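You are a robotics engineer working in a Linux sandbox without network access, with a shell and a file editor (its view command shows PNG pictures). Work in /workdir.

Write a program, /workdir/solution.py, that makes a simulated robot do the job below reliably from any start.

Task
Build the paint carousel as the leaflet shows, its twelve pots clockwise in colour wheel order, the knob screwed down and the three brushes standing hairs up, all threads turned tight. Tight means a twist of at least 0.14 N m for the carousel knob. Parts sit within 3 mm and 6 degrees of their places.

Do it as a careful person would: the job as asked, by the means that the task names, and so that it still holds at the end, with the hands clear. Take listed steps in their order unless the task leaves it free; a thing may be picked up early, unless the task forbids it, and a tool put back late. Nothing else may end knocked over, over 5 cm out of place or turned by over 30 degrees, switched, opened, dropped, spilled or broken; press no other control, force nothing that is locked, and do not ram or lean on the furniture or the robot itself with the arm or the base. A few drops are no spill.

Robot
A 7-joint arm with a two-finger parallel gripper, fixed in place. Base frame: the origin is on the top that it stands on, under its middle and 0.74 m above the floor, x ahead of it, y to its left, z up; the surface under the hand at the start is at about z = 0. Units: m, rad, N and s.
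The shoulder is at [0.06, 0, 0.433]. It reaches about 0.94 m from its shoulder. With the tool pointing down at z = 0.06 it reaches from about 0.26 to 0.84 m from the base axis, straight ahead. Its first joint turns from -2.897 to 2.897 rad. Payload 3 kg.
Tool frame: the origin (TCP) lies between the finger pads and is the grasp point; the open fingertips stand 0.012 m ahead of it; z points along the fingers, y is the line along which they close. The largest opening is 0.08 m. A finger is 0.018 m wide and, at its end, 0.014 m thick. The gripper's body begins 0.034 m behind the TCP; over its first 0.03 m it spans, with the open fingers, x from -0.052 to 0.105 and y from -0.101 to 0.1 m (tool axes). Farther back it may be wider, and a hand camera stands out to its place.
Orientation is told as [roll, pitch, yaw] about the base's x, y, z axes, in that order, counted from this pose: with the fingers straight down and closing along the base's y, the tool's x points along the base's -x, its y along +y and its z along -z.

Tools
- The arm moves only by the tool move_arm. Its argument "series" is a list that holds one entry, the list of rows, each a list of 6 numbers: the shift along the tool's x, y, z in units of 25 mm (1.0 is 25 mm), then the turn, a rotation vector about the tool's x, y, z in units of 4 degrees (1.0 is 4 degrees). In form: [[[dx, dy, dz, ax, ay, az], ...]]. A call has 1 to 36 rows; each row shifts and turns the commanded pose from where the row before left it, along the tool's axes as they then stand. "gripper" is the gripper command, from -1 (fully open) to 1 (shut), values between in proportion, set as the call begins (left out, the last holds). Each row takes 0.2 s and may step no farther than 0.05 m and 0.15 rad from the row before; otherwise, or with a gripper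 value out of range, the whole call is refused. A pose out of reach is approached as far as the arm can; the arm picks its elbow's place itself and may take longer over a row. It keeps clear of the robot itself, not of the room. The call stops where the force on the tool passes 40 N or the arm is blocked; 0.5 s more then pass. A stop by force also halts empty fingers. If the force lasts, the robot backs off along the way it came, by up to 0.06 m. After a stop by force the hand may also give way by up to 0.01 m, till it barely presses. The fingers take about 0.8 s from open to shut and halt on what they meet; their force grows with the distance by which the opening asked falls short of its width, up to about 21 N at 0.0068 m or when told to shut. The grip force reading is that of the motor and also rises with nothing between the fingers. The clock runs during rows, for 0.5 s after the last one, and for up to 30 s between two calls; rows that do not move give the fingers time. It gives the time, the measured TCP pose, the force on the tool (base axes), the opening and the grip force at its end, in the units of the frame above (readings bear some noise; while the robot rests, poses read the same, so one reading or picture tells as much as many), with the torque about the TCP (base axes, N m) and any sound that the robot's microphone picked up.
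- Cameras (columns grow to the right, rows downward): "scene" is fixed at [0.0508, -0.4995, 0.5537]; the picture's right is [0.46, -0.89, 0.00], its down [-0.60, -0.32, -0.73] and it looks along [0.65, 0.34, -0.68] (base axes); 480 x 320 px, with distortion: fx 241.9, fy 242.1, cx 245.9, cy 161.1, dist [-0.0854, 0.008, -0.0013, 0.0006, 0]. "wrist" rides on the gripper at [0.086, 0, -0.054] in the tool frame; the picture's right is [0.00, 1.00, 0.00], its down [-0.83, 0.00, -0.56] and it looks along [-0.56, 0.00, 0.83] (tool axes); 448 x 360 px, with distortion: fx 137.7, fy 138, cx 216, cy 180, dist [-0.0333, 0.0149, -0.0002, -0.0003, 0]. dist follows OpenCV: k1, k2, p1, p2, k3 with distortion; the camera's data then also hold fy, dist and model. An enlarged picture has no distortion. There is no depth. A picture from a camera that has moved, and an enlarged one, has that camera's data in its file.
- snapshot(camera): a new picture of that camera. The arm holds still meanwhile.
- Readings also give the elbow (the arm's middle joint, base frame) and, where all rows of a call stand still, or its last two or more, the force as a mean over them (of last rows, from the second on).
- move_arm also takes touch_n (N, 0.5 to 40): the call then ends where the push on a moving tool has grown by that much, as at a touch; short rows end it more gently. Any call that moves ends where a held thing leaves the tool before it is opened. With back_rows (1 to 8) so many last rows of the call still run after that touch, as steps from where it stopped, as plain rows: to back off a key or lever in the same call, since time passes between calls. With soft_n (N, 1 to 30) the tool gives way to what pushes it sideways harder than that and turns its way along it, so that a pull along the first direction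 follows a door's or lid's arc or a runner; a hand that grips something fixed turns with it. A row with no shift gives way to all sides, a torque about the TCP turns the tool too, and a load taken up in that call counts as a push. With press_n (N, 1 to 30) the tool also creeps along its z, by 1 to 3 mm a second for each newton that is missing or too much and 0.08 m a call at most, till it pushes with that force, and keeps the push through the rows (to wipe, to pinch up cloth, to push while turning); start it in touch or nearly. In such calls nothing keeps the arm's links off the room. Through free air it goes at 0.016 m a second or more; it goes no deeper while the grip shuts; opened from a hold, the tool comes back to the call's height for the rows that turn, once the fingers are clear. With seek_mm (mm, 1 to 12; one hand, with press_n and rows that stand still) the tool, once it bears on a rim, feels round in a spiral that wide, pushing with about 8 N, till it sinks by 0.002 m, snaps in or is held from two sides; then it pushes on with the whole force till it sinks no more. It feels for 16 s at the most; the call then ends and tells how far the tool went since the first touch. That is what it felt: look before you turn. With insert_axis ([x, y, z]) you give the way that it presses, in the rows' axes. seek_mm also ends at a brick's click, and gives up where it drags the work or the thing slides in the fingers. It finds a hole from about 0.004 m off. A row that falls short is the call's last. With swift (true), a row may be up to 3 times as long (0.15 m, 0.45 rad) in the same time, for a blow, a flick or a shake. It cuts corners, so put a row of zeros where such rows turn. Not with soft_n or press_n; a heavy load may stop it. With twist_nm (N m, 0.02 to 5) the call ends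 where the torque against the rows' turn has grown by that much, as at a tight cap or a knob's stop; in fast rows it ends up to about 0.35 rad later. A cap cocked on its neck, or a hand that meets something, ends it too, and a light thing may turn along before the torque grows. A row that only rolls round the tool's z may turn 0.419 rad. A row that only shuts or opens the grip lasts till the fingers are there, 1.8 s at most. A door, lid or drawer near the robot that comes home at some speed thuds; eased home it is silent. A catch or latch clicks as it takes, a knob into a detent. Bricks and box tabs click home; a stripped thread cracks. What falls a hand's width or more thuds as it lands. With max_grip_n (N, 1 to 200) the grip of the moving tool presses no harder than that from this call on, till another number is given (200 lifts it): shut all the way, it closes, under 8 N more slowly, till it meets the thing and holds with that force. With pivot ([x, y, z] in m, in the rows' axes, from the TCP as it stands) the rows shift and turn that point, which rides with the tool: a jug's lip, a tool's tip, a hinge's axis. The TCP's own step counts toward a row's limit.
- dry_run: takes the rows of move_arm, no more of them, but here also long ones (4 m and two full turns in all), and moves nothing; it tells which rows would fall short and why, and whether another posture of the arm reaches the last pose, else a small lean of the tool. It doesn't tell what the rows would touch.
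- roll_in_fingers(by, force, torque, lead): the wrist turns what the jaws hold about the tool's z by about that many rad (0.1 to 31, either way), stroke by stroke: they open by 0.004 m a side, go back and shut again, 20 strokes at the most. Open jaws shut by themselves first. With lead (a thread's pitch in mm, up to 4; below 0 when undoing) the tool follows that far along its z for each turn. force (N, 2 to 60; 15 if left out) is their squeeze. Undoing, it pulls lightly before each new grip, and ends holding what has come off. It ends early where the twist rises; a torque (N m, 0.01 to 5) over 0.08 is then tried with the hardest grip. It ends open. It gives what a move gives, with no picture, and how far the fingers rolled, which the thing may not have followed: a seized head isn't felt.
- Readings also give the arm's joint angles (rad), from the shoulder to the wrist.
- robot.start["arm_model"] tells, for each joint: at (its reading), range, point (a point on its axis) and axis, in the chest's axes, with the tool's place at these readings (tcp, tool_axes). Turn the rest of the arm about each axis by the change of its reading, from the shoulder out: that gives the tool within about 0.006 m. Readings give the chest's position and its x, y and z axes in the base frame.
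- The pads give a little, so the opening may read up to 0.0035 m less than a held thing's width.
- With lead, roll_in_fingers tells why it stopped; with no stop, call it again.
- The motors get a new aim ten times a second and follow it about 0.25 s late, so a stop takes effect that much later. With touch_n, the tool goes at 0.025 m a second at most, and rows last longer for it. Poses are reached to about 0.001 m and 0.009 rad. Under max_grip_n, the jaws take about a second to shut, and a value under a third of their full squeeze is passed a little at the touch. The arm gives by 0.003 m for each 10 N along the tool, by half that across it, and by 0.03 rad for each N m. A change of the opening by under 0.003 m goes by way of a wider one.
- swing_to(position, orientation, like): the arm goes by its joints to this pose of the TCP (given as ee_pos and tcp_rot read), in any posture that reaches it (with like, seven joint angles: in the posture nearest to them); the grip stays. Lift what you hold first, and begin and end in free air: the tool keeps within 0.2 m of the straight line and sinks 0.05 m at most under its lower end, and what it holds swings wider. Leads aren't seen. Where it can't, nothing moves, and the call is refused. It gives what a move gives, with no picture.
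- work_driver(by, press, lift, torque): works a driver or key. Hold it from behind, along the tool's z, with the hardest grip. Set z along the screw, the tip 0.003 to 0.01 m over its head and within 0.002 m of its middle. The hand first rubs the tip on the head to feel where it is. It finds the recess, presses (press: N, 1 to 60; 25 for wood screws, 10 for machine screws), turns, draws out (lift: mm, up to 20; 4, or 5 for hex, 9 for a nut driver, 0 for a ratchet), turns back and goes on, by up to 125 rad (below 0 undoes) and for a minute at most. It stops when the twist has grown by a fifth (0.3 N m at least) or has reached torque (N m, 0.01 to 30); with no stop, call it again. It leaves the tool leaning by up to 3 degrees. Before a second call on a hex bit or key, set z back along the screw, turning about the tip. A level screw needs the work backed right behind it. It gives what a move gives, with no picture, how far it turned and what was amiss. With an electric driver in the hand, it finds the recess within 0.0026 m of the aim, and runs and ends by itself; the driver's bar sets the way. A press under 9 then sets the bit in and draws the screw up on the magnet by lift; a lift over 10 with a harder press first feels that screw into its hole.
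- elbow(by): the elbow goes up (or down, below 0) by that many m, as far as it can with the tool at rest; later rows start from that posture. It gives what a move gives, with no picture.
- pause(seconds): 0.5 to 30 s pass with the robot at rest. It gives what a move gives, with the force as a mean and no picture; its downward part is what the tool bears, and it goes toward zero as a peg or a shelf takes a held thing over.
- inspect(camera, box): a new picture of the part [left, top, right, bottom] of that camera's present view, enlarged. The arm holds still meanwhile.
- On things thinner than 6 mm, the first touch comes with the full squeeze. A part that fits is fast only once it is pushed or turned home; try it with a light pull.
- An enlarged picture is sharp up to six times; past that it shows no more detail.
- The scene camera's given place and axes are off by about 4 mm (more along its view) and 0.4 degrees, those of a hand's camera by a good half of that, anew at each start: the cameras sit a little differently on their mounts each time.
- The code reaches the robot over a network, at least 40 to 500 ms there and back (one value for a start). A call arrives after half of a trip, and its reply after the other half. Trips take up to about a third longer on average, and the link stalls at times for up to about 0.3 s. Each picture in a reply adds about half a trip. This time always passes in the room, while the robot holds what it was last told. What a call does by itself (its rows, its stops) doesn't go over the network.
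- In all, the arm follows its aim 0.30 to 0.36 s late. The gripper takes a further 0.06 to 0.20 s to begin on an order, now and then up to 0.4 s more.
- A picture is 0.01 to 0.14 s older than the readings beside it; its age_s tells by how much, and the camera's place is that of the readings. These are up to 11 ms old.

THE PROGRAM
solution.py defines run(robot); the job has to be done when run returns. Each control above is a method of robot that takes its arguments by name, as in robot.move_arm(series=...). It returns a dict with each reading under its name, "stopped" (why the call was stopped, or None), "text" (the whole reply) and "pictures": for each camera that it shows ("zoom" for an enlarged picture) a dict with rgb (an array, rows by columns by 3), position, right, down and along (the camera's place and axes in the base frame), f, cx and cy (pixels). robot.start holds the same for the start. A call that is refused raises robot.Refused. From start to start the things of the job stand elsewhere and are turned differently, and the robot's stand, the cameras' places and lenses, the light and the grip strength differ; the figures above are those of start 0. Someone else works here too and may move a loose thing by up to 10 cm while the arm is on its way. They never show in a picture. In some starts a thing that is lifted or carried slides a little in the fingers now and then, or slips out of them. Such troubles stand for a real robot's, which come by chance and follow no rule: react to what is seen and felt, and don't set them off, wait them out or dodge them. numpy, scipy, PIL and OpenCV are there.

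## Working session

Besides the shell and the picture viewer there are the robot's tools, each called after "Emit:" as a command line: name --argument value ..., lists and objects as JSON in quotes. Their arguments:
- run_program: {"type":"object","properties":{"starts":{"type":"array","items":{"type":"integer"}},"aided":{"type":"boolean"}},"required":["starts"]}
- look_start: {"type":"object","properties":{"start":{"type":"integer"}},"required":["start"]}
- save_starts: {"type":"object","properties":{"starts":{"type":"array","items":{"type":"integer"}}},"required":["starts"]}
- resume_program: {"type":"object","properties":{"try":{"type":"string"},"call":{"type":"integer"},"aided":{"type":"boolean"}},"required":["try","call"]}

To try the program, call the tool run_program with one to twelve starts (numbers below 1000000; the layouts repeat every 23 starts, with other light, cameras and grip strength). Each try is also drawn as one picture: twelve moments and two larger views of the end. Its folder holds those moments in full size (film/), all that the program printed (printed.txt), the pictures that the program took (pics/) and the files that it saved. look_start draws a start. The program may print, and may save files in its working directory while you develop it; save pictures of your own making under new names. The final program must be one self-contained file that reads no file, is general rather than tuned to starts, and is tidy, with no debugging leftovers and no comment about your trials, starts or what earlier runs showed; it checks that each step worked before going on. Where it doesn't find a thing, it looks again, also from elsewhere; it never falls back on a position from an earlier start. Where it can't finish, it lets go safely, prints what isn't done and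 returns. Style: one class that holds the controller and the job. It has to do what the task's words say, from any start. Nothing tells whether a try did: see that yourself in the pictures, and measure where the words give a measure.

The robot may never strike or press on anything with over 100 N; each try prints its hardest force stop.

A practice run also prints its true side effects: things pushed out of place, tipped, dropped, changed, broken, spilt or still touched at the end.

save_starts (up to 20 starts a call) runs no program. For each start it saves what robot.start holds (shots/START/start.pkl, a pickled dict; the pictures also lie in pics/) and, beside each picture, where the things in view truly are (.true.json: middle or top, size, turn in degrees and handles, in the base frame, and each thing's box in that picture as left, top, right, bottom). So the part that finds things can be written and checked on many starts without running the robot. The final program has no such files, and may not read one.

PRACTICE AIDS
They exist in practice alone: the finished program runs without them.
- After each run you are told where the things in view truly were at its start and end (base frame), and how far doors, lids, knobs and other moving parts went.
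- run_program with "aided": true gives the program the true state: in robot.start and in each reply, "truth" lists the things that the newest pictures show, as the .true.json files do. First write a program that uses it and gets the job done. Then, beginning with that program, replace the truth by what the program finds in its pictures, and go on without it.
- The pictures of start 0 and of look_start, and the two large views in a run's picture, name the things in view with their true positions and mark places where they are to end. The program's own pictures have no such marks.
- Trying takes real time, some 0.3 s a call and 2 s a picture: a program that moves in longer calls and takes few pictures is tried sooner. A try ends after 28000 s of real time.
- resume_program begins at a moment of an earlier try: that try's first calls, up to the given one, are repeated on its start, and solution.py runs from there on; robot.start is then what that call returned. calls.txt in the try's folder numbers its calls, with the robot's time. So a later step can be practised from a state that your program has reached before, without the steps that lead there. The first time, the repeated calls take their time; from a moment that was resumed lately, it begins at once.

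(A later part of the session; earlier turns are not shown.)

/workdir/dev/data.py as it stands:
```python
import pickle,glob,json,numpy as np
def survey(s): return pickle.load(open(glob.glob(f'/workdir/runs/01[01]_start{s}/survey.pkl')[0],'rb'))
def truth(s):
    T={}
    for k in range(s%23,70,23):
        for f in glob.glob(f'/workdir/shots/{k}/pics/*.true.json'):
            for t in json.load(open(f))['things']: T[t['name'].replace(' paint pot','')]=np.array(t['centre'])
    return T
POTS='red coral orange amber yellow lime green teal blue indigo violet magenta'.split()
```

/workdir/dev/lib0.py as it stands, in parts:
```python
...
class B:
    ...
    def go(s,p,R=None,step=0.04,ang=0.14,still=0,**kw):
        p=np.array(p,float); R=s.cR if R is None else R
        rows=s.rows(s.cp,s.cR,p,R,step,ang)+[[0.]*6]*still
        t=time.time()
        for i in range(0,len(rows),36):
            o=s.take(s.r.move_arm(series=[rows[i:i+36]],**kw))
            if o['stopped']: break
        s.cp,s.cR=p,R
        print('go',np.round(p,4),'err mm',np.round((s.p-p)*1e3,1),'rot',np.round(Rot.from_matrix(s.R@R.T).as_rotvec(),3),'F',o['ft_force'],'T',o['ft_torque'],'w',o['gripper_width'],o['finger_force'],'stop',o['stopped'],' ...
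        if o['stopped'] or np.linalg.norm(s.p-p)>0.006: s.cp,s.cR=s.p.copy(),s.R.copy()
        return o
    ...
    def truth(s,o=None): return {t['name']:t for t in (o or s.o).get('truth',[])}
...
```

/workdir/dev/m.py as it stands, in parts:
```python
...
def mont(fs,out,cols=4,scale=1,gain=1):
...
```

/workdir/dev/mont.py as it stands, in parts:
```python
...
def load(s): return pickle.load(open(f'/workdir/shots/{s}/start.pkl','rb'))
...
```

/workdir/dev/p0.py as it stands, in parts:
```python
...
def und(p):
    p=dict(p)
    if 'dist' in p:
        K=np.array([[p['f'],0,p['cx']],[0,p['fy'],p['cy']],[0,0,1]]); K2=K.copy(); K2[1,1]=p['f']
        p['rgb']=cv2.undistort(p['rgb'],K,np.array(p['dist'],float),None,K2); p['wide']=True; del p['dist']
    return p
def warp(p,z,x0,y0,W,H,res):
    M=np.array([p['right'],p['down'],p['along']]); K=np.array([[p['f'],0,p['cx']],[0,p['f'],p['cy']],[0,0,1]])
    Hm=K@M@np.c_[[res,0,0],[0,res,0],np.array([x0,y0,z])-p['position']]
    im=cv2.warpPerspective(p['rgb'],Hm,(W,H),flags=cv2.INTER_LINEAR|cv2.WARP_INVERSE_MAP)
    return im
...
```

View /workdir/view/m.png

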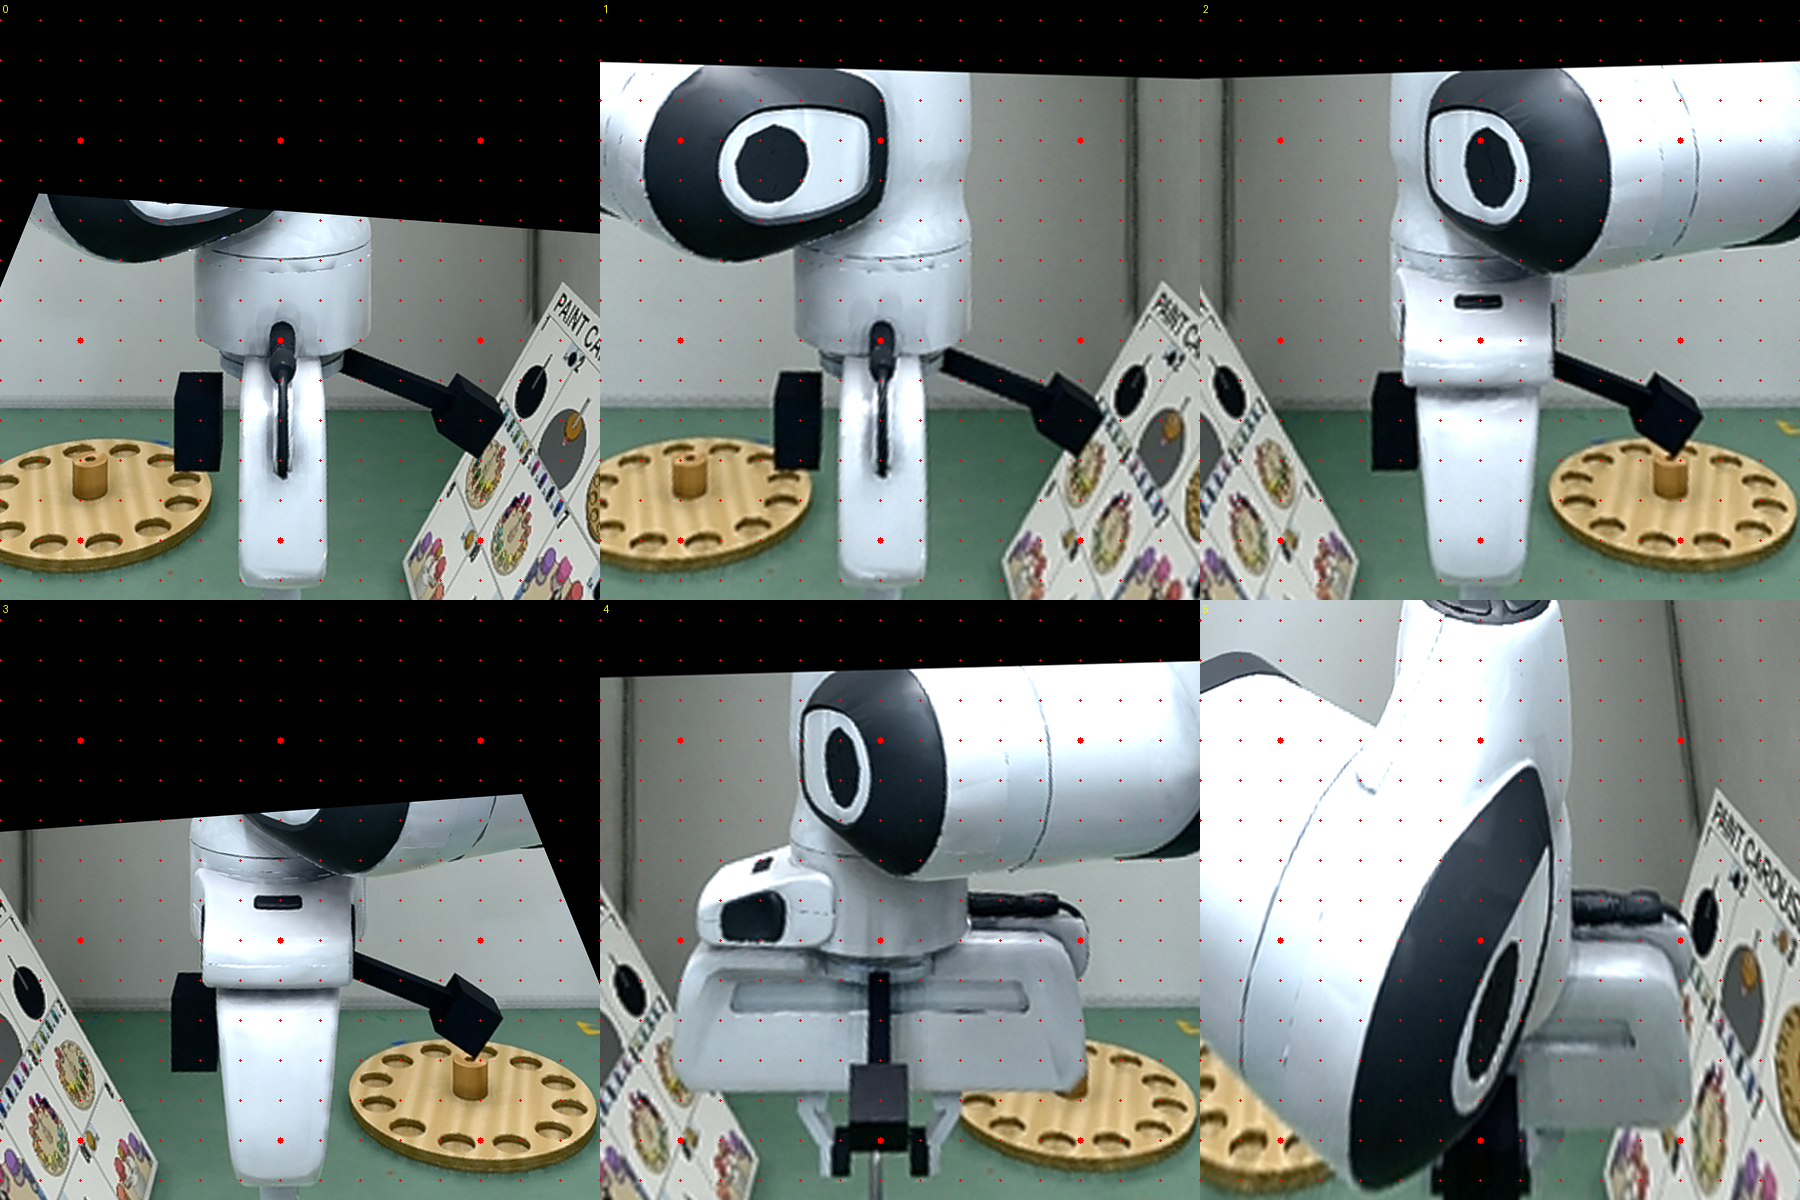

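```bash
mkdir -p /workdir/src && cd /workdir
cat > dev/p1.py <<'E'
import sys; sys.path.insert(0,'/workdir/dev')
from p0 import *
def norm(p):
    a=p['rgb'].astype(np.float32)+1; r,g,b=a[...,0],a[...,1],a[...,2]
    m=(g>1.08*r)&(g>b)&(r>0.5*g)&(g>25)
    return (a*np.float32([85,112,90])/np.median(a[m],0)) if m.mean()>0.03 else None
def mosaic(V,z,x0,y0,W,H,res):
    S=np.zeros((H,W,3),np.float32); N=np.zeros((H,W),np.float32)
    X,Y=np.meshgrid(x0+res*np.arange(W),y0+res*np.arange(H))
    for p in V:
        w=np.ones(p['rgb'].shape[:2],np.float32); w[:2]=w[-2:]=0; w[:,:2]=w[:,-2:]=0
        vv=(np.arange(w.shape[0])-p['cy'])/p['f']; w[vv>0.24]=0
        q=dict(p,rgb=np.dstack([p['img'],w])); im=warp(q,z,x0,y0,W,H,res)
        c=p['position']; d2=(X-c[0])**2+(Y-c[1])**2+(z-c[2])**2; dep=(X-c[0])*p['along'][0]+(Y-c[1])*p['along'][1]+(z-c[2])*p['along'][2]
        ww=((im[...,3]>0.99)*(dep>0)*(p['f']/d2)**2).astype(np.float32)
        S+=im[...,:3]*ww[...,None]; N+=ww
    return S/np.maximum(N,1e-9)[...,None]
def views(s):
    V=[und(p) for az,ps in survey(s) for p in ps]
    for p in V: p['img']=norm(p)
    return [p for p in V if p['img'] is not None]
if __name__=='__main__':
    ims=[]
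    for s in range(int(sys.argv[1]),int(sys.argv[2])):
        m=mosaic(views(s),float(sys.argv[3]),-0.5,-1.0,420,560,0.004)
        ims.append(np.clip(m,0,255).astype('uint8')[::-1].copy())
    mont(ims,'/workdir/view/m.png',4 if len(ims)<9 else 6,1 if len(ims)<9 else .75)
E
time python dev/p1.py 0 12 0
```

```text
real	0m3.585s
user	0m3.369s
sys	0m0.378s
```

View /workdir/view/m.png

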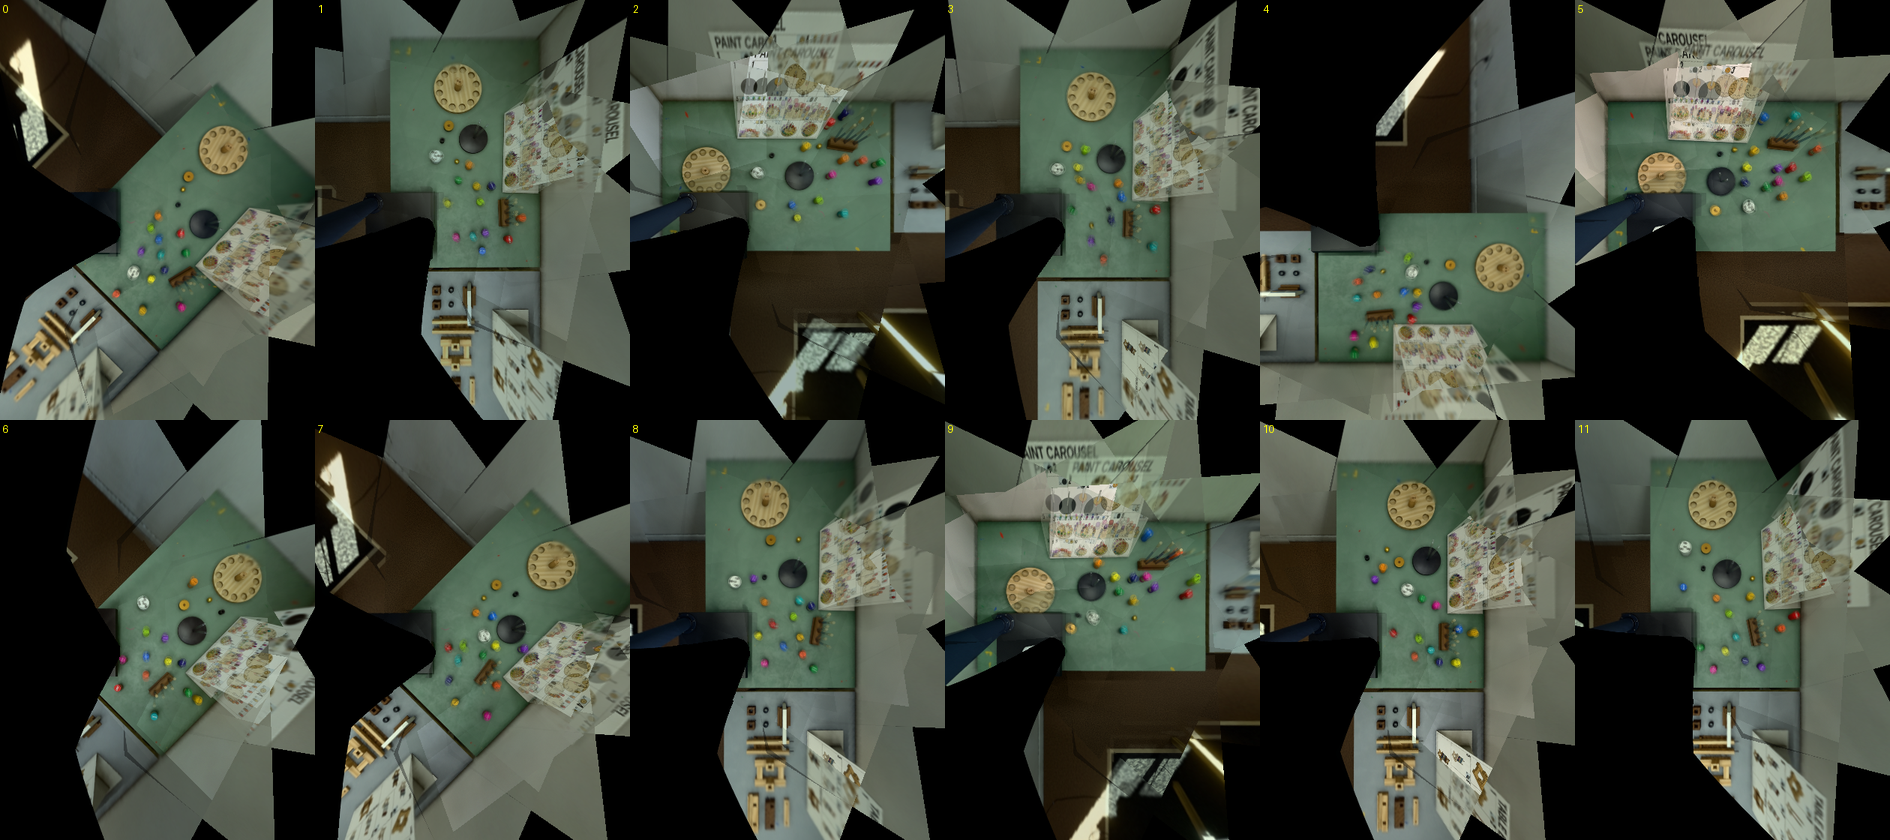

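```bash
cd /workdir && cat > src/10_head.py <<'E'
"""Builds the paint carousel from its loose parts, as its leaflet shows.

The wrist camera maps the table and measures each part; a small planner picks
the hand's turn and lean for each grip so that hand and arm stay clear of
everything else.  A pose is [x, y, z, yaw, lean]: the jaws always close along a
level line, and a positive lean lifts the camera's side of the hand.
"""
from types import SimpleNamespace as Record

import cv2
import numpy as np
from scipy.optimize import least_squares, linear_sum_assignment
from scipy.spatial.transform import Rotation

# ---------------------------------------------------------------- the parts

# Pot colours in wheel order: hue (degrees) and brightness beside the table's.
WHEEL = {"red": (1, 175), "coral": (15, 200), "orange": (34, 200), "amber": (49, 190),
         "yellow": (62, 205), "lime": (82, 190), "green": (137, 125), "teal": (177, 150),
         "blue": (215, 185), "indigo": (236, 95), "violet": (268, 160), "magenta": (325, 180)}
TABLE_RGB = np.float32([85, 112, 90])

# solids: (radius, bottom, top) over the underside; rest: the underside's height in store;
# face: (radius, height) of the disc seen from above; colour: hue, saturation and value
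# ranges; rims: (radius, height, visible share) of the circles that show as edges;
# grip: (radius, height) of the place where the jaws take hold.
SHAPES = {
    "foot": Record(solids=[(.075, 0, .014), (.045, 0, .022), (.005, 0, .147)], rest=0,
                   face=(.075, .012), colour=((0, 360), (0, 1), (0, 72)),
                   rims=[(.0745, .011, "far"), (.0025, .147, "all")], grip=None),
    "washer": Record(solids=[(.026, 0, .005)], rest=.012,
                     face=(.026, .005), colour=((37, 54), (.4, 1), (90, 400)),
                     rims=[(.0258, .0045, "far"), (.0258, .0005, "near"), (.0058, .005, "all")],
                     grip=(.026, .0065)),
    "turntable": Record(solids=[(.126, 0, .013), (.018, 0, .048)], rest=0,
                        face=(.126, .013), colour=((30, 56), (.25, .65), (85, 400)),
                        rims=[(.126, .013, "far"), (.018, .048, "all"), (.0057, .048, "all")],
                        grip=(.018, .036)),
    "pot": Record(solids=[(.017, 0, .046)], rest=0, face=(.017, .046), colour=None,
                  rims=[(.0167, .046, "all"), (.0163, 0, "near")], grip=(.017, .038)),
    "sleeve": Record(solids=[(.012, 0, .02)], rest=0,
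                     face=(.012, .02), colour=((0, 360), (0, .6), (0, 60)),
                     rims=[(.012, .02, "far"), (.012, 0, "near"), (.006, .02, "all")],
                     grip=(.012, .016)),
    "block": Record(solids=[(.029, 0, .04)], rest=0,
                    face=(.029, .04), colour=((0, 360), (0, .2), (140, 400)),
                    rims=[(.02887, .04, "all"), (.0063, .04, "all")], grip=(.029, .03)),
    "knob": Record(solids=[(.012, 0, .02)], rest=0,
                   face=(.012, .014), colour=((38, 58), (.55, 1), (60, 400)),
                   rims=[(.0118, .013, "far"), (.0118, 0, "near")], grip=(.012, .0155)),
    "brush": Record(solids=[(.0065, 0, .15)], rest=.005,
                    face=(.006, .15), colour=((28, 55), (.2, .65), (110, 400)),
                    rims=[(.0058, .15, "all")], grip=(.005, .1)),
}
RACK = Record(half=(.072, .026), top=.035, pitch=.048, colour=((8, 40), (.35, 1), (25, 135)))
LEAFLET = Record(width=.425, run=.155, top=.255, depth=.2)
POST = Record(top=.147, shoulder=.134, lead_mm=1.25, tight=.14)
POCKETS = Record(ring=.1, radius=.0182, rim=.04, floor=.033)
BRUSH_HOLES = Record(ring=.0195, radius=.0068, rim=.135, floor=.1)
# Height of each part's underside on the finished post.
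SEATS = {"washer": .022, "turntable": .027, "sleeve": .075, "block": .095, "knob": .136}

# ---------------------------------------------------------------- the robot

TOOL_DOWN = np.diag([-1., 1., -1.])
CAMERA = np.array([.086, 0, -.054])
CAMERA_AXES = np.array([[0, 1, 0], [-.8267, 0, -.5625], [-.5625, 0, .8267]])
WAIST = np.array([.06, 0.])
STAND = Record(low=(-.195, -.128, .072), high=(.147, .217, .101))
STAND_COLUMNS = [(.06, 0, .09, .1, .55), (-.02, 0, .1, .1, .2), (-.16, .17, .04, .1, 1.2),
                 (0, .03, .11, 0, .1)]
E
cat > src/20_geometry.py <<'E'


# ---------------------------------------------------------------- geometry

def wrap(angle):
    return (angle + np.pi) % (2 * np.pi) - np.pi


def heading(angle):
    return np.stack([np.cos(angle), np.sin(angle)], -1)


def bearing(xy):
    """Direction of a place as seen from the arm's first joint."""
    return np.arctan2(xy[..., 1] - WAIST[1], xy[..., 0] - WAIST[0])


def tool_axes(yaw, lean):
    """The tool's axes as columns; works on arrays too."""
    cy, sy, cl, sl = np.broadcast_arrays(np.cos(yaw), np.sin(yaw), np.cos(lean), np.sin(lean))
    rows = [[-cy * cl, -sy, -cy * sl], [-sy * cl, cy, -sy * sl], [sl, 0 * sl, -cl]]
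    return np.stack([np.stack(row, -1) for row in rows], -2)


def circle(centre, radius, angles):
    return np.asarray(centre) + np.c_[radius * heading(angles), 0 * angles]


def box_skin(low, high, step=.012):
    """Points on the faces of a box."""
    grid = np.meshgrid(*[np.linspace(a, b, max(2, int(np.ceil((b - a) / step)) + 1))
                         for a, b in zip(low, high)])
    points = np.stack(grid, -1).reshape(-1, 3)
    return points[(np.isclose(points, low) | np.isclose(points, high)).any(1)]


def box_planes(centre, angle, half, bottom, top):
    """An upright box as rows (normal, offset); inside, normal . p - offset < 0."""
    planes = [[0, 0, 1, top], [0, 0, -1, -bottom]]
    for k in range(4):
        normal = heading(angle + k * np.pi / 2)
        planes.append([*normal, 0, normal @ centre + half[k % 2]])
    return np.array(planes, float)


def finger_points(opening):
    one = np.array([[x, opening / 2 + y, z] for z, thick in ((.012, .014), (0, .016), (-.011, .018),
                                                            (-.022, .024), (-.034, .028))
                    for x in (-.0095, 0, .0095) for y in (0, thick)])
    return np.vstack([one, one * [1, -1, 1]])


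def hand_points():
    """The skin of the hand without its fingers, in the tool frame."""
    body = box_skin((-1, -.102, -.105), (1, .102, -.034), np.inf)
    body = box_skin((-.02, -.102, -.105), (.02, .102, -.034))
    body[:, 0] *= 1 + (-.034 - body[:, 2]) * 7.5
    camera = box_skin((-.0135,) * 3, (.0135,) * 3, .014) @ CAMERA_AXES + [.0925, 0, -.062]
    stalk = np.vstack([np.linspace([.033, y, -.084], [.078, y, -.063], 6) for y in (-.006, .006)])
    flange = [circle([0, 0, z], .046, np.arange(16) * np.pi / 8) for z in (-.103, -.125, -.15)]
    return np.vstack([body, camera, stalk, *flange,
                      box_skin((-.052, -.018, -.082), (-.03, .018, -.039)),
                      box_skin((-.032, -.092, -.142), (.032, -.04, -.1), .03),
                      box_skin((-.007, .04, -.127), (.007, .106, -.1), .03)])


HAND = hand_points()


# ---------------------------------------------------------------- pictures

def colour_match(hsv, colour):
    """How well each pixel fits the given hue, saturation and value ranges, 0 to 1."""
    (h0, h1), (s0, s1), (v0, v1) = colour
    hue = np.abs((hsv[..., 0] - (h0 + h1) / 2 + 180) % 360 - 180) - (h1 - h0) / 2
    saturation = np.maximum(s0 - hsv[..., 1], hsv[..., 1] - s1)
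    value = np.maximum(v0 - hsv[..., 2], hsv[..., 2] - v1)
    return (np.clip(1 - hue / 14, 0, 1) * np.clip(1 - saturation / .12, 0, 1)
            * np.clip(1 - value / 25, 0, 1)).astype(np.float32)


def disc_response(match, radius, cell):
    """High where a disc of this radius matches and the ring around it does not."""
    reach = int(np.ceil((radius * 1.1 + .011) / cell))
    distance = np.hypot(*np.mgrid[-reach:reach + 1, -reach:reach + 1]) * cell
    inside = distance <= radius - .001
    ring = (distance >= radius * 1.1 + .002) & (distance <= radius * 1.1 + .011)
    return cv2.filter2D(match, -1, np.float32(inside / inside.sum() - ring / ring.sum()))


def peaks(response, count, spacing):
    """The (column, row) of the highest separate peaks."""
    response, found = response.copy(), []
    for _ in range(count):
        found.append(cv2.minMaxLoc(response)[3])
        cv2.circle(response, found[-1], int(spacing), -1., -1)
    return found
E
sed -i '/body = box_skin((-1, -.102/d' src/20_geometry.py
cat > src/30_sight.py <<'E'

    # ------------------------------------------------------------ seeing

    def make_view(self, picture):
        """A picture with its colours set by the table's, and what the hand hides in it."""
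        rgb = picture["rgb"].astype(np.float32) + 1
        self.balance(rgb)
        axes = np.array([picture["right"], picture["down"], picture["along"]])
        view = Record(rgb=cv2.GaussianBlur(rgb * self.gain, (0, 0), .8), f=picture["f"],
                      centre=np.array([picture["cx"], picture["cy"]]),
                      position=np.array(picture["position"]),
                      axes=Rotation.from_matrix(axes).as_matrix())
        view.clear = np.zeros(rgb.shape[:2], np.uint8)
        view.clear[2:-2, 2:-2] = 1
        view.clear[np.arange(len(rgb)) > view.centre[1] + .72 * view.f] = 0
        tool = view.axes.T @ CAMERA_AXES
        fingers = (finger_points(self.reading["gripper_width"]) - CAMERA) @ tool.T + view.position
        for finger in np.split(fingers, 2):
            self.hide(view, finger, .003 if self.lens.any() else .007)
        return view

    def balance(self, rgb):
        """Follows the camera's exposure and cast by the colour of the green table."""
        pixels = rgb[::4, ::4].reshape(-1, 3)
        pixels = pixels[(pixels[:, 1] > 25) & (pixels.max(1) < 250)]
        tint = np.log(pixels[:, [0, 2]] / pixels[:, 1:2])
        if self.tint is None:
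            green = tint[(tint[:, 0] < -.08) & (tint[:, 1] < 0) & (tint[:, 0] > -.7)]
            self.tint = np.median(green, 0)
        guess = self.tint
        for _ in range(3):
            table = np.linalg.norm(tint - guess, axis=1) < .1
            if table.sum() < rgb.size / 48 * .04:
                return
            guess = np.median(tint[table], 0)
        if np.linalg.norm(guess - self.tint) < .15:
            self.gain = TABLE_RGB / np.median(pixels[table], 0)

    def hide(self, view, points, margin=0.):
        """Marks the outline of these points as hidden in a view."""
        eye, axes = self.eye(view)
        depth = (points - eye) @ axes[2]
        if depth.min() > .005:
            hull = cv2.convexHull(np.int32(np.clip(self.project(view, points), -5000, 5000)))
            cv2.fillConvexPoly(view.clear, hull, 0)
            cv2.polylines(view.clear, [hull], True, 0, 1 + int(2 * margin * view.f / depth.mean()))

    def eye(self, view, lens=None):
        """A view's true place and axes, given the camera's offset on its mount."""
        lens = self.lens if lens is None else lens
        return (view.position + lens[:3] @ view.axes,
                Rotation.from_rotvec(lens[3:]).as_matrix() @ view.axes)

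    def project(self, view, points, lens=None):
        eye, axes = self.eye(view, lens)
        local = (points - eye) @ axes.T
        return local[..., :2] / np.maximum(local[..., 2:], 1e-3) * view.f + view.centre

    def chart(self, views, height, low, high, cell):
        """The views laid together on a level plane, as hue, saturation and value."""
        size = tuple(int(n) for n in np.ceil((np.asarray(high) - low) / cell))
        x, y = np.meshgrid(*[np.float32(low[k] + cell * np.arange(size[k])) for k in (0, 1)])
        total, weights = np.zeros(x.shape + (3,), np.float32), np.zeros_like(x)
        for view in views:
            eye, axes = self.eye(view)
            pinhole = np.array([[view.f, 0, view.centre[0]], [0, view.f, view.centre[1]], [0, 0, 1]])
            plane = axes @ np.c_[[cell, 0, 0], [0, cell, 0], np.r_[low, height] - eye]
            laid = cv2.warpPerspective(np.dstack([view.rgb, np.float32(view.clear)]), pinhole @ plane,
                                       size, flags=cv2.INTER_LINEAR | cv2.WARP_INVERSE_MAP)
            dx, dy, dz = x - eye[0], y - eye[1], height - eye[2]
            ahead = dx * axes[2, 0] + dy * axes[2, 1] + dz * axes[2, 2] > 0
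            weight = np.float32((laid[..., 3] > .99) * ahead * (view.f / (dx**2 + dy**2 + dz**2))**2)
            total += laid[..., :3] * weight[..., None]
            weights += weight
        seen = weights > 0
        rgb = np.where(seen[..., None], total / np.maximum(weights, 1e-6)[..., None], TABLE_RGB)
        return Record(hsv=cv2.cvtColor(rgb, cv2.COLOR_RGB2HSV), seen=seen, xy=np.dstack([x, y]))

    def map_room(self, views):
        """Finds the table's edges and the leaflet, and with them the walls."""
        chart = self.chart(views, 0, (-.7, -1.2), (1.3, 1.2), .004)
        green = colour_match(chart.hsv, ((105, 160), (.2, .55), (45, 200))) * chart.seen > .5
        green = cv2.morphologyEx(np.uint8(green), cv2.MORPH_OPEN, np.ones((7, 7)))
        _, labels, stats, _ = cv2.connectedComponentsWithStats(green)
        points = chart.xy[labels == 1 + np.argmax(stats[1:, cv2.CC_STAT_AREA])]
        centre, size, angle = cv2.minAreaRect(points)
        self.table = box_planes(np.array(centre), np.radians(angle), np.array(size) / 2, 0, 0)[2:]
        self.bounds = points.min(0) - .02, points.max(0) + .02
        paper = colour_match(chart.hsv, ((0, 360), (0, .17), (125, 400))) * self.on_table(chart.xy, .02)
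        paper = cv2.morphologyEx(np.uint8(paper > .5), cv2.MORPH_CLOSE, np.ones((5, 5)))
        paper = cv2.morphologyEx(paper, cv2.MORPH_OPEN, np.ones((3, 3)))
        _, labels, stats, _ = cv2.connectedComponentsWithStats(paper)
        sheet = chart.xy[labels == 1 + np.argmax(stats[1:, cv2.CC_STAT_AREA])]
        long_sides = self.table[int(size[0] > size[1])::2]
        rear = min(long_sides, key=lambda edge: edge[3] - edge[:2] @ sheet.mean(0))
        back, along = rear[:2], np.array([-rear[1], rear[0]])
        depth = sheet @ back
        front = np.percentile(depth, .5)
        ends = np.percentile(sheet[depth < front + .03] @ along, [.5, 99.5])
        self.leaflet = Record(middle=back * front + along * ends.mean(), back=back, along=along,
                              half=max(np.ptp(ends), LEAFLET.width) / 2, raw=np.ptp(ends))
        self.rear = rear

    def on_table(self, xy, margin=0.):
        return (xy @ self.table[:, :2].T - self.table[:, 3] < -margin).all(-1)

    def open_ground(self, xy):
        """Where on the table a loose thing can be."""
        offset = xy - self.leaflet.middle
        behind = ((offset @ self.leaflet.back > -.005)
                  & (np.abs(offset @ self.leaflet.along) < self.leaflet.half))
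        under = ((xy > np.add(STAND.low[:2], .003)) & (xy < np.subtract(STAND.high[:2], .003))).all(-1)
        return self.on_table(xy, .005) & ~behind & ~under

    def find_rack(self, views):
        """The brush rack's middle and direction; returns how well it shows."""
        cell = .003
        chart = self.chart(views, RACK.top, *self.bounds, cell)
        match = colour_match(chart.hsv, RACK.colour)
        ground, best = self.open_ground(chart.xy), (0,)
        grid = np.stack(np.meshgrid(*[np.arange(-32, 33) * cell] * 2), -1)
        for angle in np.radians(np.arange(0, 180, 4)):
            local = np.abs(grid @ np.c_[heading(angle), heading(angle + np.pi / 2)])
            inside = (local < [.066, .017]).all(-1)
            around = (local < [.088, .042]).all(-1) & (local > [.072, .027]).any(-1)
            kernel = np.float32(inside / inside.sum() - around / around.sum())
            _, score, _, (i, j) = cv2.minMaxLoc(cv2.filter2D(match, -1, kernel) * ground)
            if score > best[0]:
                best = score, chart.xy[j, i].astype(float), angle
        if best[0] > .4:
            self.rack = Record(xy=best[1], angle=best[2])
        return best[0]

    def find_parts(self, views, parts, bounds=None):
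        """Shares the discs seen in these views out among the given parts.

        Returns {name: (xy, score)} for those that show well enough.
        """
        cell, charts, responses = .002, {}, []
        for part in parts:
            radius, height = part.shape.face
            height += part.shape.rest
            if height not in charts:
                charts[height] = self.chart(views, height, *(bounds or self.bounds), cell)
            chart = charts[height]
            responses.append(disc_response(colour_match(chart.hsv, part.colour), radius, cell))
        ground = self.open_ground(chart.xy)
        if self.rack:
            rack = box_planes(self.rack.xy, self.rack.angle, RACK.half, 0, 0)[2:]
            ground &= (chart.xy @ rack[:, :2].T - rack[:, 3]).max(-1) > .004
        for other in self.parts.values():
            if other.xy is not None and other.state != "held" and not any(other is p for p in parts):
                ground &= np.linalg.norm(chart.xy - other.xy, axis=-1) > other.shape.face[0] + .005
        responses = np.array(responses) * ground
        spots = peaks(responses.max(0), len(parts) + 8, .034 / cell)
        spots = [(slice(max(j - 5, 0), j + 6), slice(max(i - 5, 0), i + 6)) for i, j in spots]
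        scores = np.array([[response[spot].max() for spot in spots] for response in responses])
        found = {}
        for k, n in zip(*linear_sum_assignment(-scores)):
            if scores[k, n] > .25:
                best = np.argmax(responses[k][spots[n]])
                found[parts[k].name] = chart.xy[spots[n]].reshape(-1, 2)[best].astype(float), scores[k, n]
        return found
E
cat > src/25_class.py <<'E'


class CarouselBuilder:
    """The controller and the job."""

    def __init__(self, robot):
        self.robot = robot
        self.reading = robot.start
        self.lens = np.zeros(6)
        self.tint = self.gain = self.rack = None
        self.parts = {}
        for name, shape in SHAPES.items():
            if name == "pot":
                for colour, (hue, value) in WHEEL.items():
                    ranges = (hue - 3, hue + 3), (.45, 1), (value * .6, value * 1.7)
                    self.add_part(colour, name, ranges)
            elif name != "brush":
                self.add_part(name, name, shape.colour)

    def add_part(self, name, kind, colour):
        self.parts[name] = Record(name=name, kind=kind, shape=SHAPES[kind], colour=colour, xy=None,
                                  z=SHAPES[kind].rest, state="loose")
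E
cat > dev/build.sh <<'E'
#!/bin/sh
cat /workdir/src/*.py > /workdir/dev/sol.py
E
chmod +x dev/build.sh; dev/build.sh
cat > dev/q1.py <<'E'
import sys,time; sys.path.insert(0,'/workdir/dev')
from p0 import *
import sol
np.set_printoptions(precision=3,suppress=True,linewidth=200)
NM={'foot':'carousel foot','washer':'bronze washer','turntable':'pot turntable','sleeve':'spacer sleeve','block':'brush block','knob':'carousel knob'}
def setup(s):
    st=pickle.load(open(f'/workdir/shots/{s}/start.pkl','rb')); c=sol.CarouselBuilder(NS(start=st))
    V=[c.make_view(und(p)) for az,ps in survey(s) for p in ps]
    c.map_room(V); rk=c.find_rack(V); sc={}
    for names in (['foot','turntable','block'],list(sol.WHEEL)+['washer','sleeve','knob']):
        for n,(xy,q) in c.find_parts(V,[c.parts[n] for n in names]).items(): c.parts[n].xy=xy; sc[n]=q
    return c,V,rk,sc
if __name__=='__main__':
  ims=[]
  for s in range(int(sys.argv[1]),int(sys.argv[2])):
    t=time.time(); c,V,rk,sc=setup(s); T=truth(s)
    err={n:(np.linalg.norm(p.xy-T[NM.get(n,n)][:2])*1e3 if p.xy is not None else 999) for n,p in c.parts.items() if NM.get(n,n) in T or p.xy is None}
    lo=sorted(sc,key=sc.get)[:3]
    print(s,'%.1fs'%(time.time()-t),'tab',c.table[:2,3]+c.table[2:,3],'leaf %.3f gap %.3f rear %.3f'%(c.leaflet.raw,(c.leaflet.middle-c.parts['foot'].xy)@c.leaflet.back,c.rear[3]-c.leaflet.middle@c.leaflet.back),'rack %.2f'%rk,'low',[(n,round(float(sc[n]),2)) for n in lo],'bad',{n:round(e) for n,e in err.items() if e>7})
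    ch=c.chart(V,0.03,*c.bounds,0.003); im=np.clip(cv2.cvtColor(ch.hsv,cv2.COLOR_HSV2RGB),0,255).astype('uint8'); px=lambda xy:tuple(int(v) for v in (xy-c.bounds[0])/0.003)
    for n,p in c.parts.items():
        if p.xy is not None: cv2.circle(im,px(p.xy),int(p.shape.face[0]/0.003)+3,{'knob':(255,0,0),'sleeve':(0,255,255),'block':(255,0,255)}.get(n,(255,255,255)),1)
    L=c.leaflet; cv2.line(im,px(L.middle-L.along*L.half),px(L.middle+L.along*L.half),(255,0,0),1)
    cv2.line(im,px(c.rack.xy-.07*sol.heading(c.rack.angle)),px(c.rack.xy+.07*sol.heading(c.rack.angle)),(0,255,0),1)
    im[~c.on_table(ch.xy)]//=3
    ims.append(im[::-1].copy())
  mont(ims[:8],'/workdir/view/m.png',4); mont(ims[8:16] or ims,'/workdir/view/m1.png',4); mont(ims[16:] or ims,'/workdir/view/m2.png',4)
E
python dev/q1.py 0 23
```

```text
0 2.5s tab [1.242 0.834] leaf 0.430 gap 0.119 rear 0.206 rack 0.95 low [('green', 0.63), ('indigo', 0.68), ('violet', 0.82)] bad {}
1 1.5s tab [0.799 1.351] leaf 0.408 gap 0.163 rear 0.191 rack 0.90 low [('indigo', 0.79), ('violet', 0.8), ('red', 0.81)] bad {'yellow': 999}
2 1.3s tab [0.796 1.228] leaf 0.435 gap 0.204 rear 0.196 rack 0.93 low [('indigo', 0.72), ('block', 0.8), ('violet', 0.87)] bad {'red': 8, 'violet': 7}
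3 1.5s tab [0.804 1.232] leaf 0.440 gap 0.122 rear 0.200 rack 0.98 low [('indigo', 0.68), ('violet', 0.82), ('block', 0.83)] bad {'foot': 8, 'sleeve': 7}
4 1.4s tab [1.226 0.797] leaf 0.433 gap 0.157 rear 0.195 rack 0.98 low [('indigo', 0.53), ('green', 0.81), ('teal', 0.89)] bad {'yellow': 8, 'green': 7, 'magenta': 9}
5 1.4s tab [1.216 0.796] leaf 0.384 gap 0.212 rear 0.216 rack 0.91 low [('indigo', 0.75), ('block', 0.82), ('red', 0.89)] bad {'coral': 8, 'teal': 9}
6 1.7s tab [1.263 0.792] leaf 0.436 gap 0.136 rear 0.217 rack 0.96 low [('indigo', 0.69), ('red', 0.79), ('block', 0.84)] bad {'turntable': 7, 'sleeve': 11}
7 2.3s tab [1.236 0.8  ] leaf 0.436 gap 0.154 rear 0.195 rack 0.91 low [('indigo', 0.56), ('block', 0.85), ('red', 0.88)] bad {'sleeve': 11}
8 1.5s tab [0.807 1.244] leaf 0.396 gap 0.143 rear 0.201 rack 0.94 low [('indigo', 0.74), ('green', 0.86), ('block', 0.86)] bad {}
9 1.6s tab [1.232 0.8  ] leaf 0.420 gap 0.160 rear 0.196 rack 0.91 low [('coral', 0.47), ('indigo', 0.67), ('block', 0.83)] bad {'foot': 7, 'coral': 11, 'blue': 7, 'indigo': 9}
10 1.3s tab [0.788 1.212] leaf 0.432 gap 0.118 rear 0.192 rack 0.95 low [('indigo', 0.74), ('block', 0.84), ('blue', 0.89)] bad {'foot': 9, 'turntable': 14, 'orange': 9, 'amber': 8, 'yellow': 7, 'green': 7, 'violet': 7, 'sleeve': 11}
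11 1.3s tab [1.252 0.816] leaf 0.436 gap 0.192 rear 0.200 rack 0.95 low [('green', 0.75), ('block', 0.85), ('yellow', 0.86)] bad {'green': 7, 'indigo': 999}
12 3.2s tab [1.233 0.803] leaf 0.435 gap 0.140 rear 0.201 rack 0.97 low [('indigo', 0.73), ('violet', 0.82), ('block', 0.83)] bad {}
13 1.5s tab [1.228 0.804] leaf 0.432 gap 0.196 rear 0.204 rack 0.91 low [('indigo', 0.52), ('yellow', 0.66), ('knob', 0.75)] bad {'foot': 8, 'red': 7, 'coral': 9, 'orange': 13, 'amber': 8, 'yellow': 9, 'green': 9, 'teal': 12, 'blue': 9, 'indigo': 15, 'violet': 10, 'magenta': 9}
14 2.5s tab [1.23  0.793] leaf 0.435 gap 0.130 rear 0.218 rack 0.95 low [('indigo', 0.78), ('block', 0.85), ('sleeve', 0.85)] bad {'red': 7, 'green': 7, 'sleeve': 9}
15 1.4s tab [0.796 1.228] leaf 0.438 gap 0.152 rear 0.192 rack 0.97 low [('indigo', 0.59), ('block', 0.84), ('red', 0.91)] bad {}
16 1.5s tab [0.799 1.249] leaf 0.438 gap 0.113 rear 0.205 rack 0.93 low [('indigo', 0.66), ('block', 0.81), ('red', 0.92)] bad {}
17 1.5s tab [1.24  0.808] leaf 0.437 gap 0.218 rear 0.204 rack 0.98 low [('indigo', 0.71), ('red', 0.82), ('violet', 0.83)] bad {'green': 9}
18 2.6s tab [1.242 0.837] leaf 0.439 gap 0.193 rear 0.233 rack 0.98 low [('indigo', 0.43), ('sleeve', 0.86), ('block', 0.87)] bad {'blue': 7, 'sleeve': 9}
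19 1.6s tab [0.808 1.24 ] leaf 0.432 gap 0.156 rear 0.204 rack 0.90 low [('red', 0.73), ('indigo', 0.77), ('block', 0.81)] bad {}
20 1.6s tab [1.224 0.792] leaf 0.418 gap 0.110 rear 0.208 rack 0.94 low [('indigo', 0.7), ('block', 0.72), ('teal', 0.9)] bad {'foot': 9, 'red': 7, 'coral': 8, 'amber': 8, 'yellow': 9, 'teal': 7, 'violet': 8, 'magenta': 8, 'sleeve': 10}
21 2.7s tab [1.236 0.806] leaf 0.413 gap 0.143 rear 0.198 rack 0.96 low [('indigo', 0.38), ('sleeve', 0.8), ('red', 0.82)] bad {}
22 1.8s tab [0.8   1.228] leaf 0.435 gap 0.106 rear 0.200 rack 0.95 low [('green', 0.76), ('sleeve', 0.87), ('block', 0.88)] bad {'indigo': 999}
```

View /workdir/view/m.png

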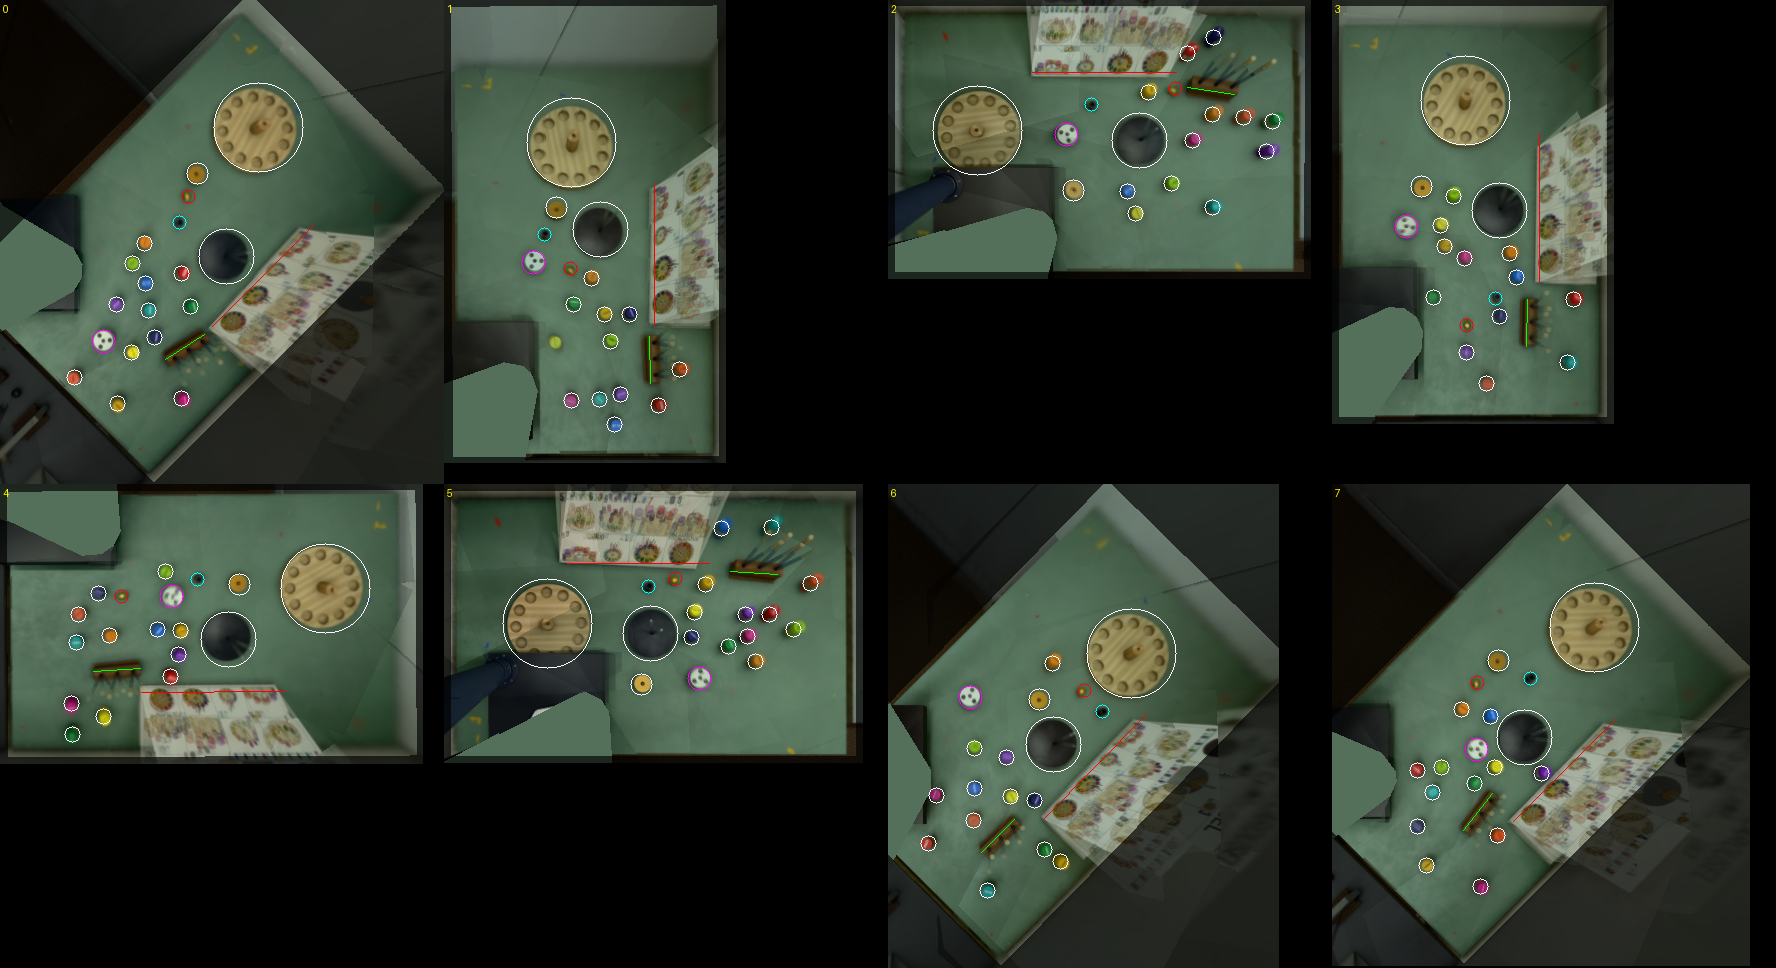

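```bash
cd /workdir && cat > dev/q2.py <<'E'
from q1 import *
ims=[]
H={n:[] for n in POTS}
for s in range(23):
    c,V,rk,sc=setup(s); T=truth(s)
    for n in POTS:
        xy=c.parts[n].xy if c.parts[n].xy is not None else T[n][:2]
        ch=c.chart(V,0.046,xy-0.05,xy+0.05,0.001); d=np.linalg.norm(ch.xy-xy,axis=-1)<0.012
        rgb=cv2.cvtColor(ch.hsv,cv2.COLOR_HSV2RGB); h=cv2.cvtColor(np.median(rgb[d],0)[None,None],cv2.COLOR_RGB2HSV)[0,0]; h[0]=(h[0]+15)%360-15; H[n].append(h)
        if c.parts[n].xy is None or sc[n]<0.55: print(s,n,h); ims.append(np.clip(rgb,0,255).astype('uint8'))
for n in POTS: h=np.array(H[n]); print(n,h.min(0),np.median(h,0),h.max(0))
mont(ims,'/workdir/view/m1.png',8,2)
E
python dev/q2.py
```

```text
1 yellow [ 72.226   0.596 182.441]
4 indigo [231.215   0.397 112.391]
9 coral [ 19.228   0.729 129.885]
11 indigo [231.833   0.402 101.075]
13 indigo [230.901   0.593  87.77 ]
18 indigo [230.569   0.459 105.16 ]
21 indigo [227.934   0.439 100.846]
22 indigo [229.038   0.439 102.286]
red [  0.91    0.533 135.446] [  2.739   0.665 166.118] [  4.662   0.826 196.276]
coral [ 13.874   0.548 129.885] [ 15.348   0.714 191.134] [ 19.249   0.83  209.993]
orange [ 31.511   0.615 149.648] [ 32.869   0.809 196.054] [ 36.502   0.937 218.236]
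amber [ 45.543   0.697 150.286] [ 48.273   0.859 179.762] [ 52.796   0.947 195.014]
yellow [ 57.45    0.574 171.448] [ 61.573   0.823 197.335] [ 72.226   0.947 226.266]
lime [ 79.855   0.737 156.659] [ 81.623   0.817 176.065] [ 83.846   0.899 187.175]
green [132.407   0.578 105.194] [136.767   0.717 128.628] [138.413   0.841 136.048]
teal [173.216   0.639 122.359] [175.535   0.698 155.131] [178.464   0.891 167.304]
blue [213.066   0.626 153.731] [215.443   0.735 182.76 ] [217.813   0.817 197.457]
indigo [227.934   0.397  66.755] [234.237   0.538  95.776] [240.994   0.677 112.391]
violet [265.174   0.47  128.334] [268.471   0.596 159.998] [271.577   0.723 166.13 ]
magenta [322.884   0.564 149.878] [325.87    0.689 174.29 ] [328.51    0.825 198.193]
```

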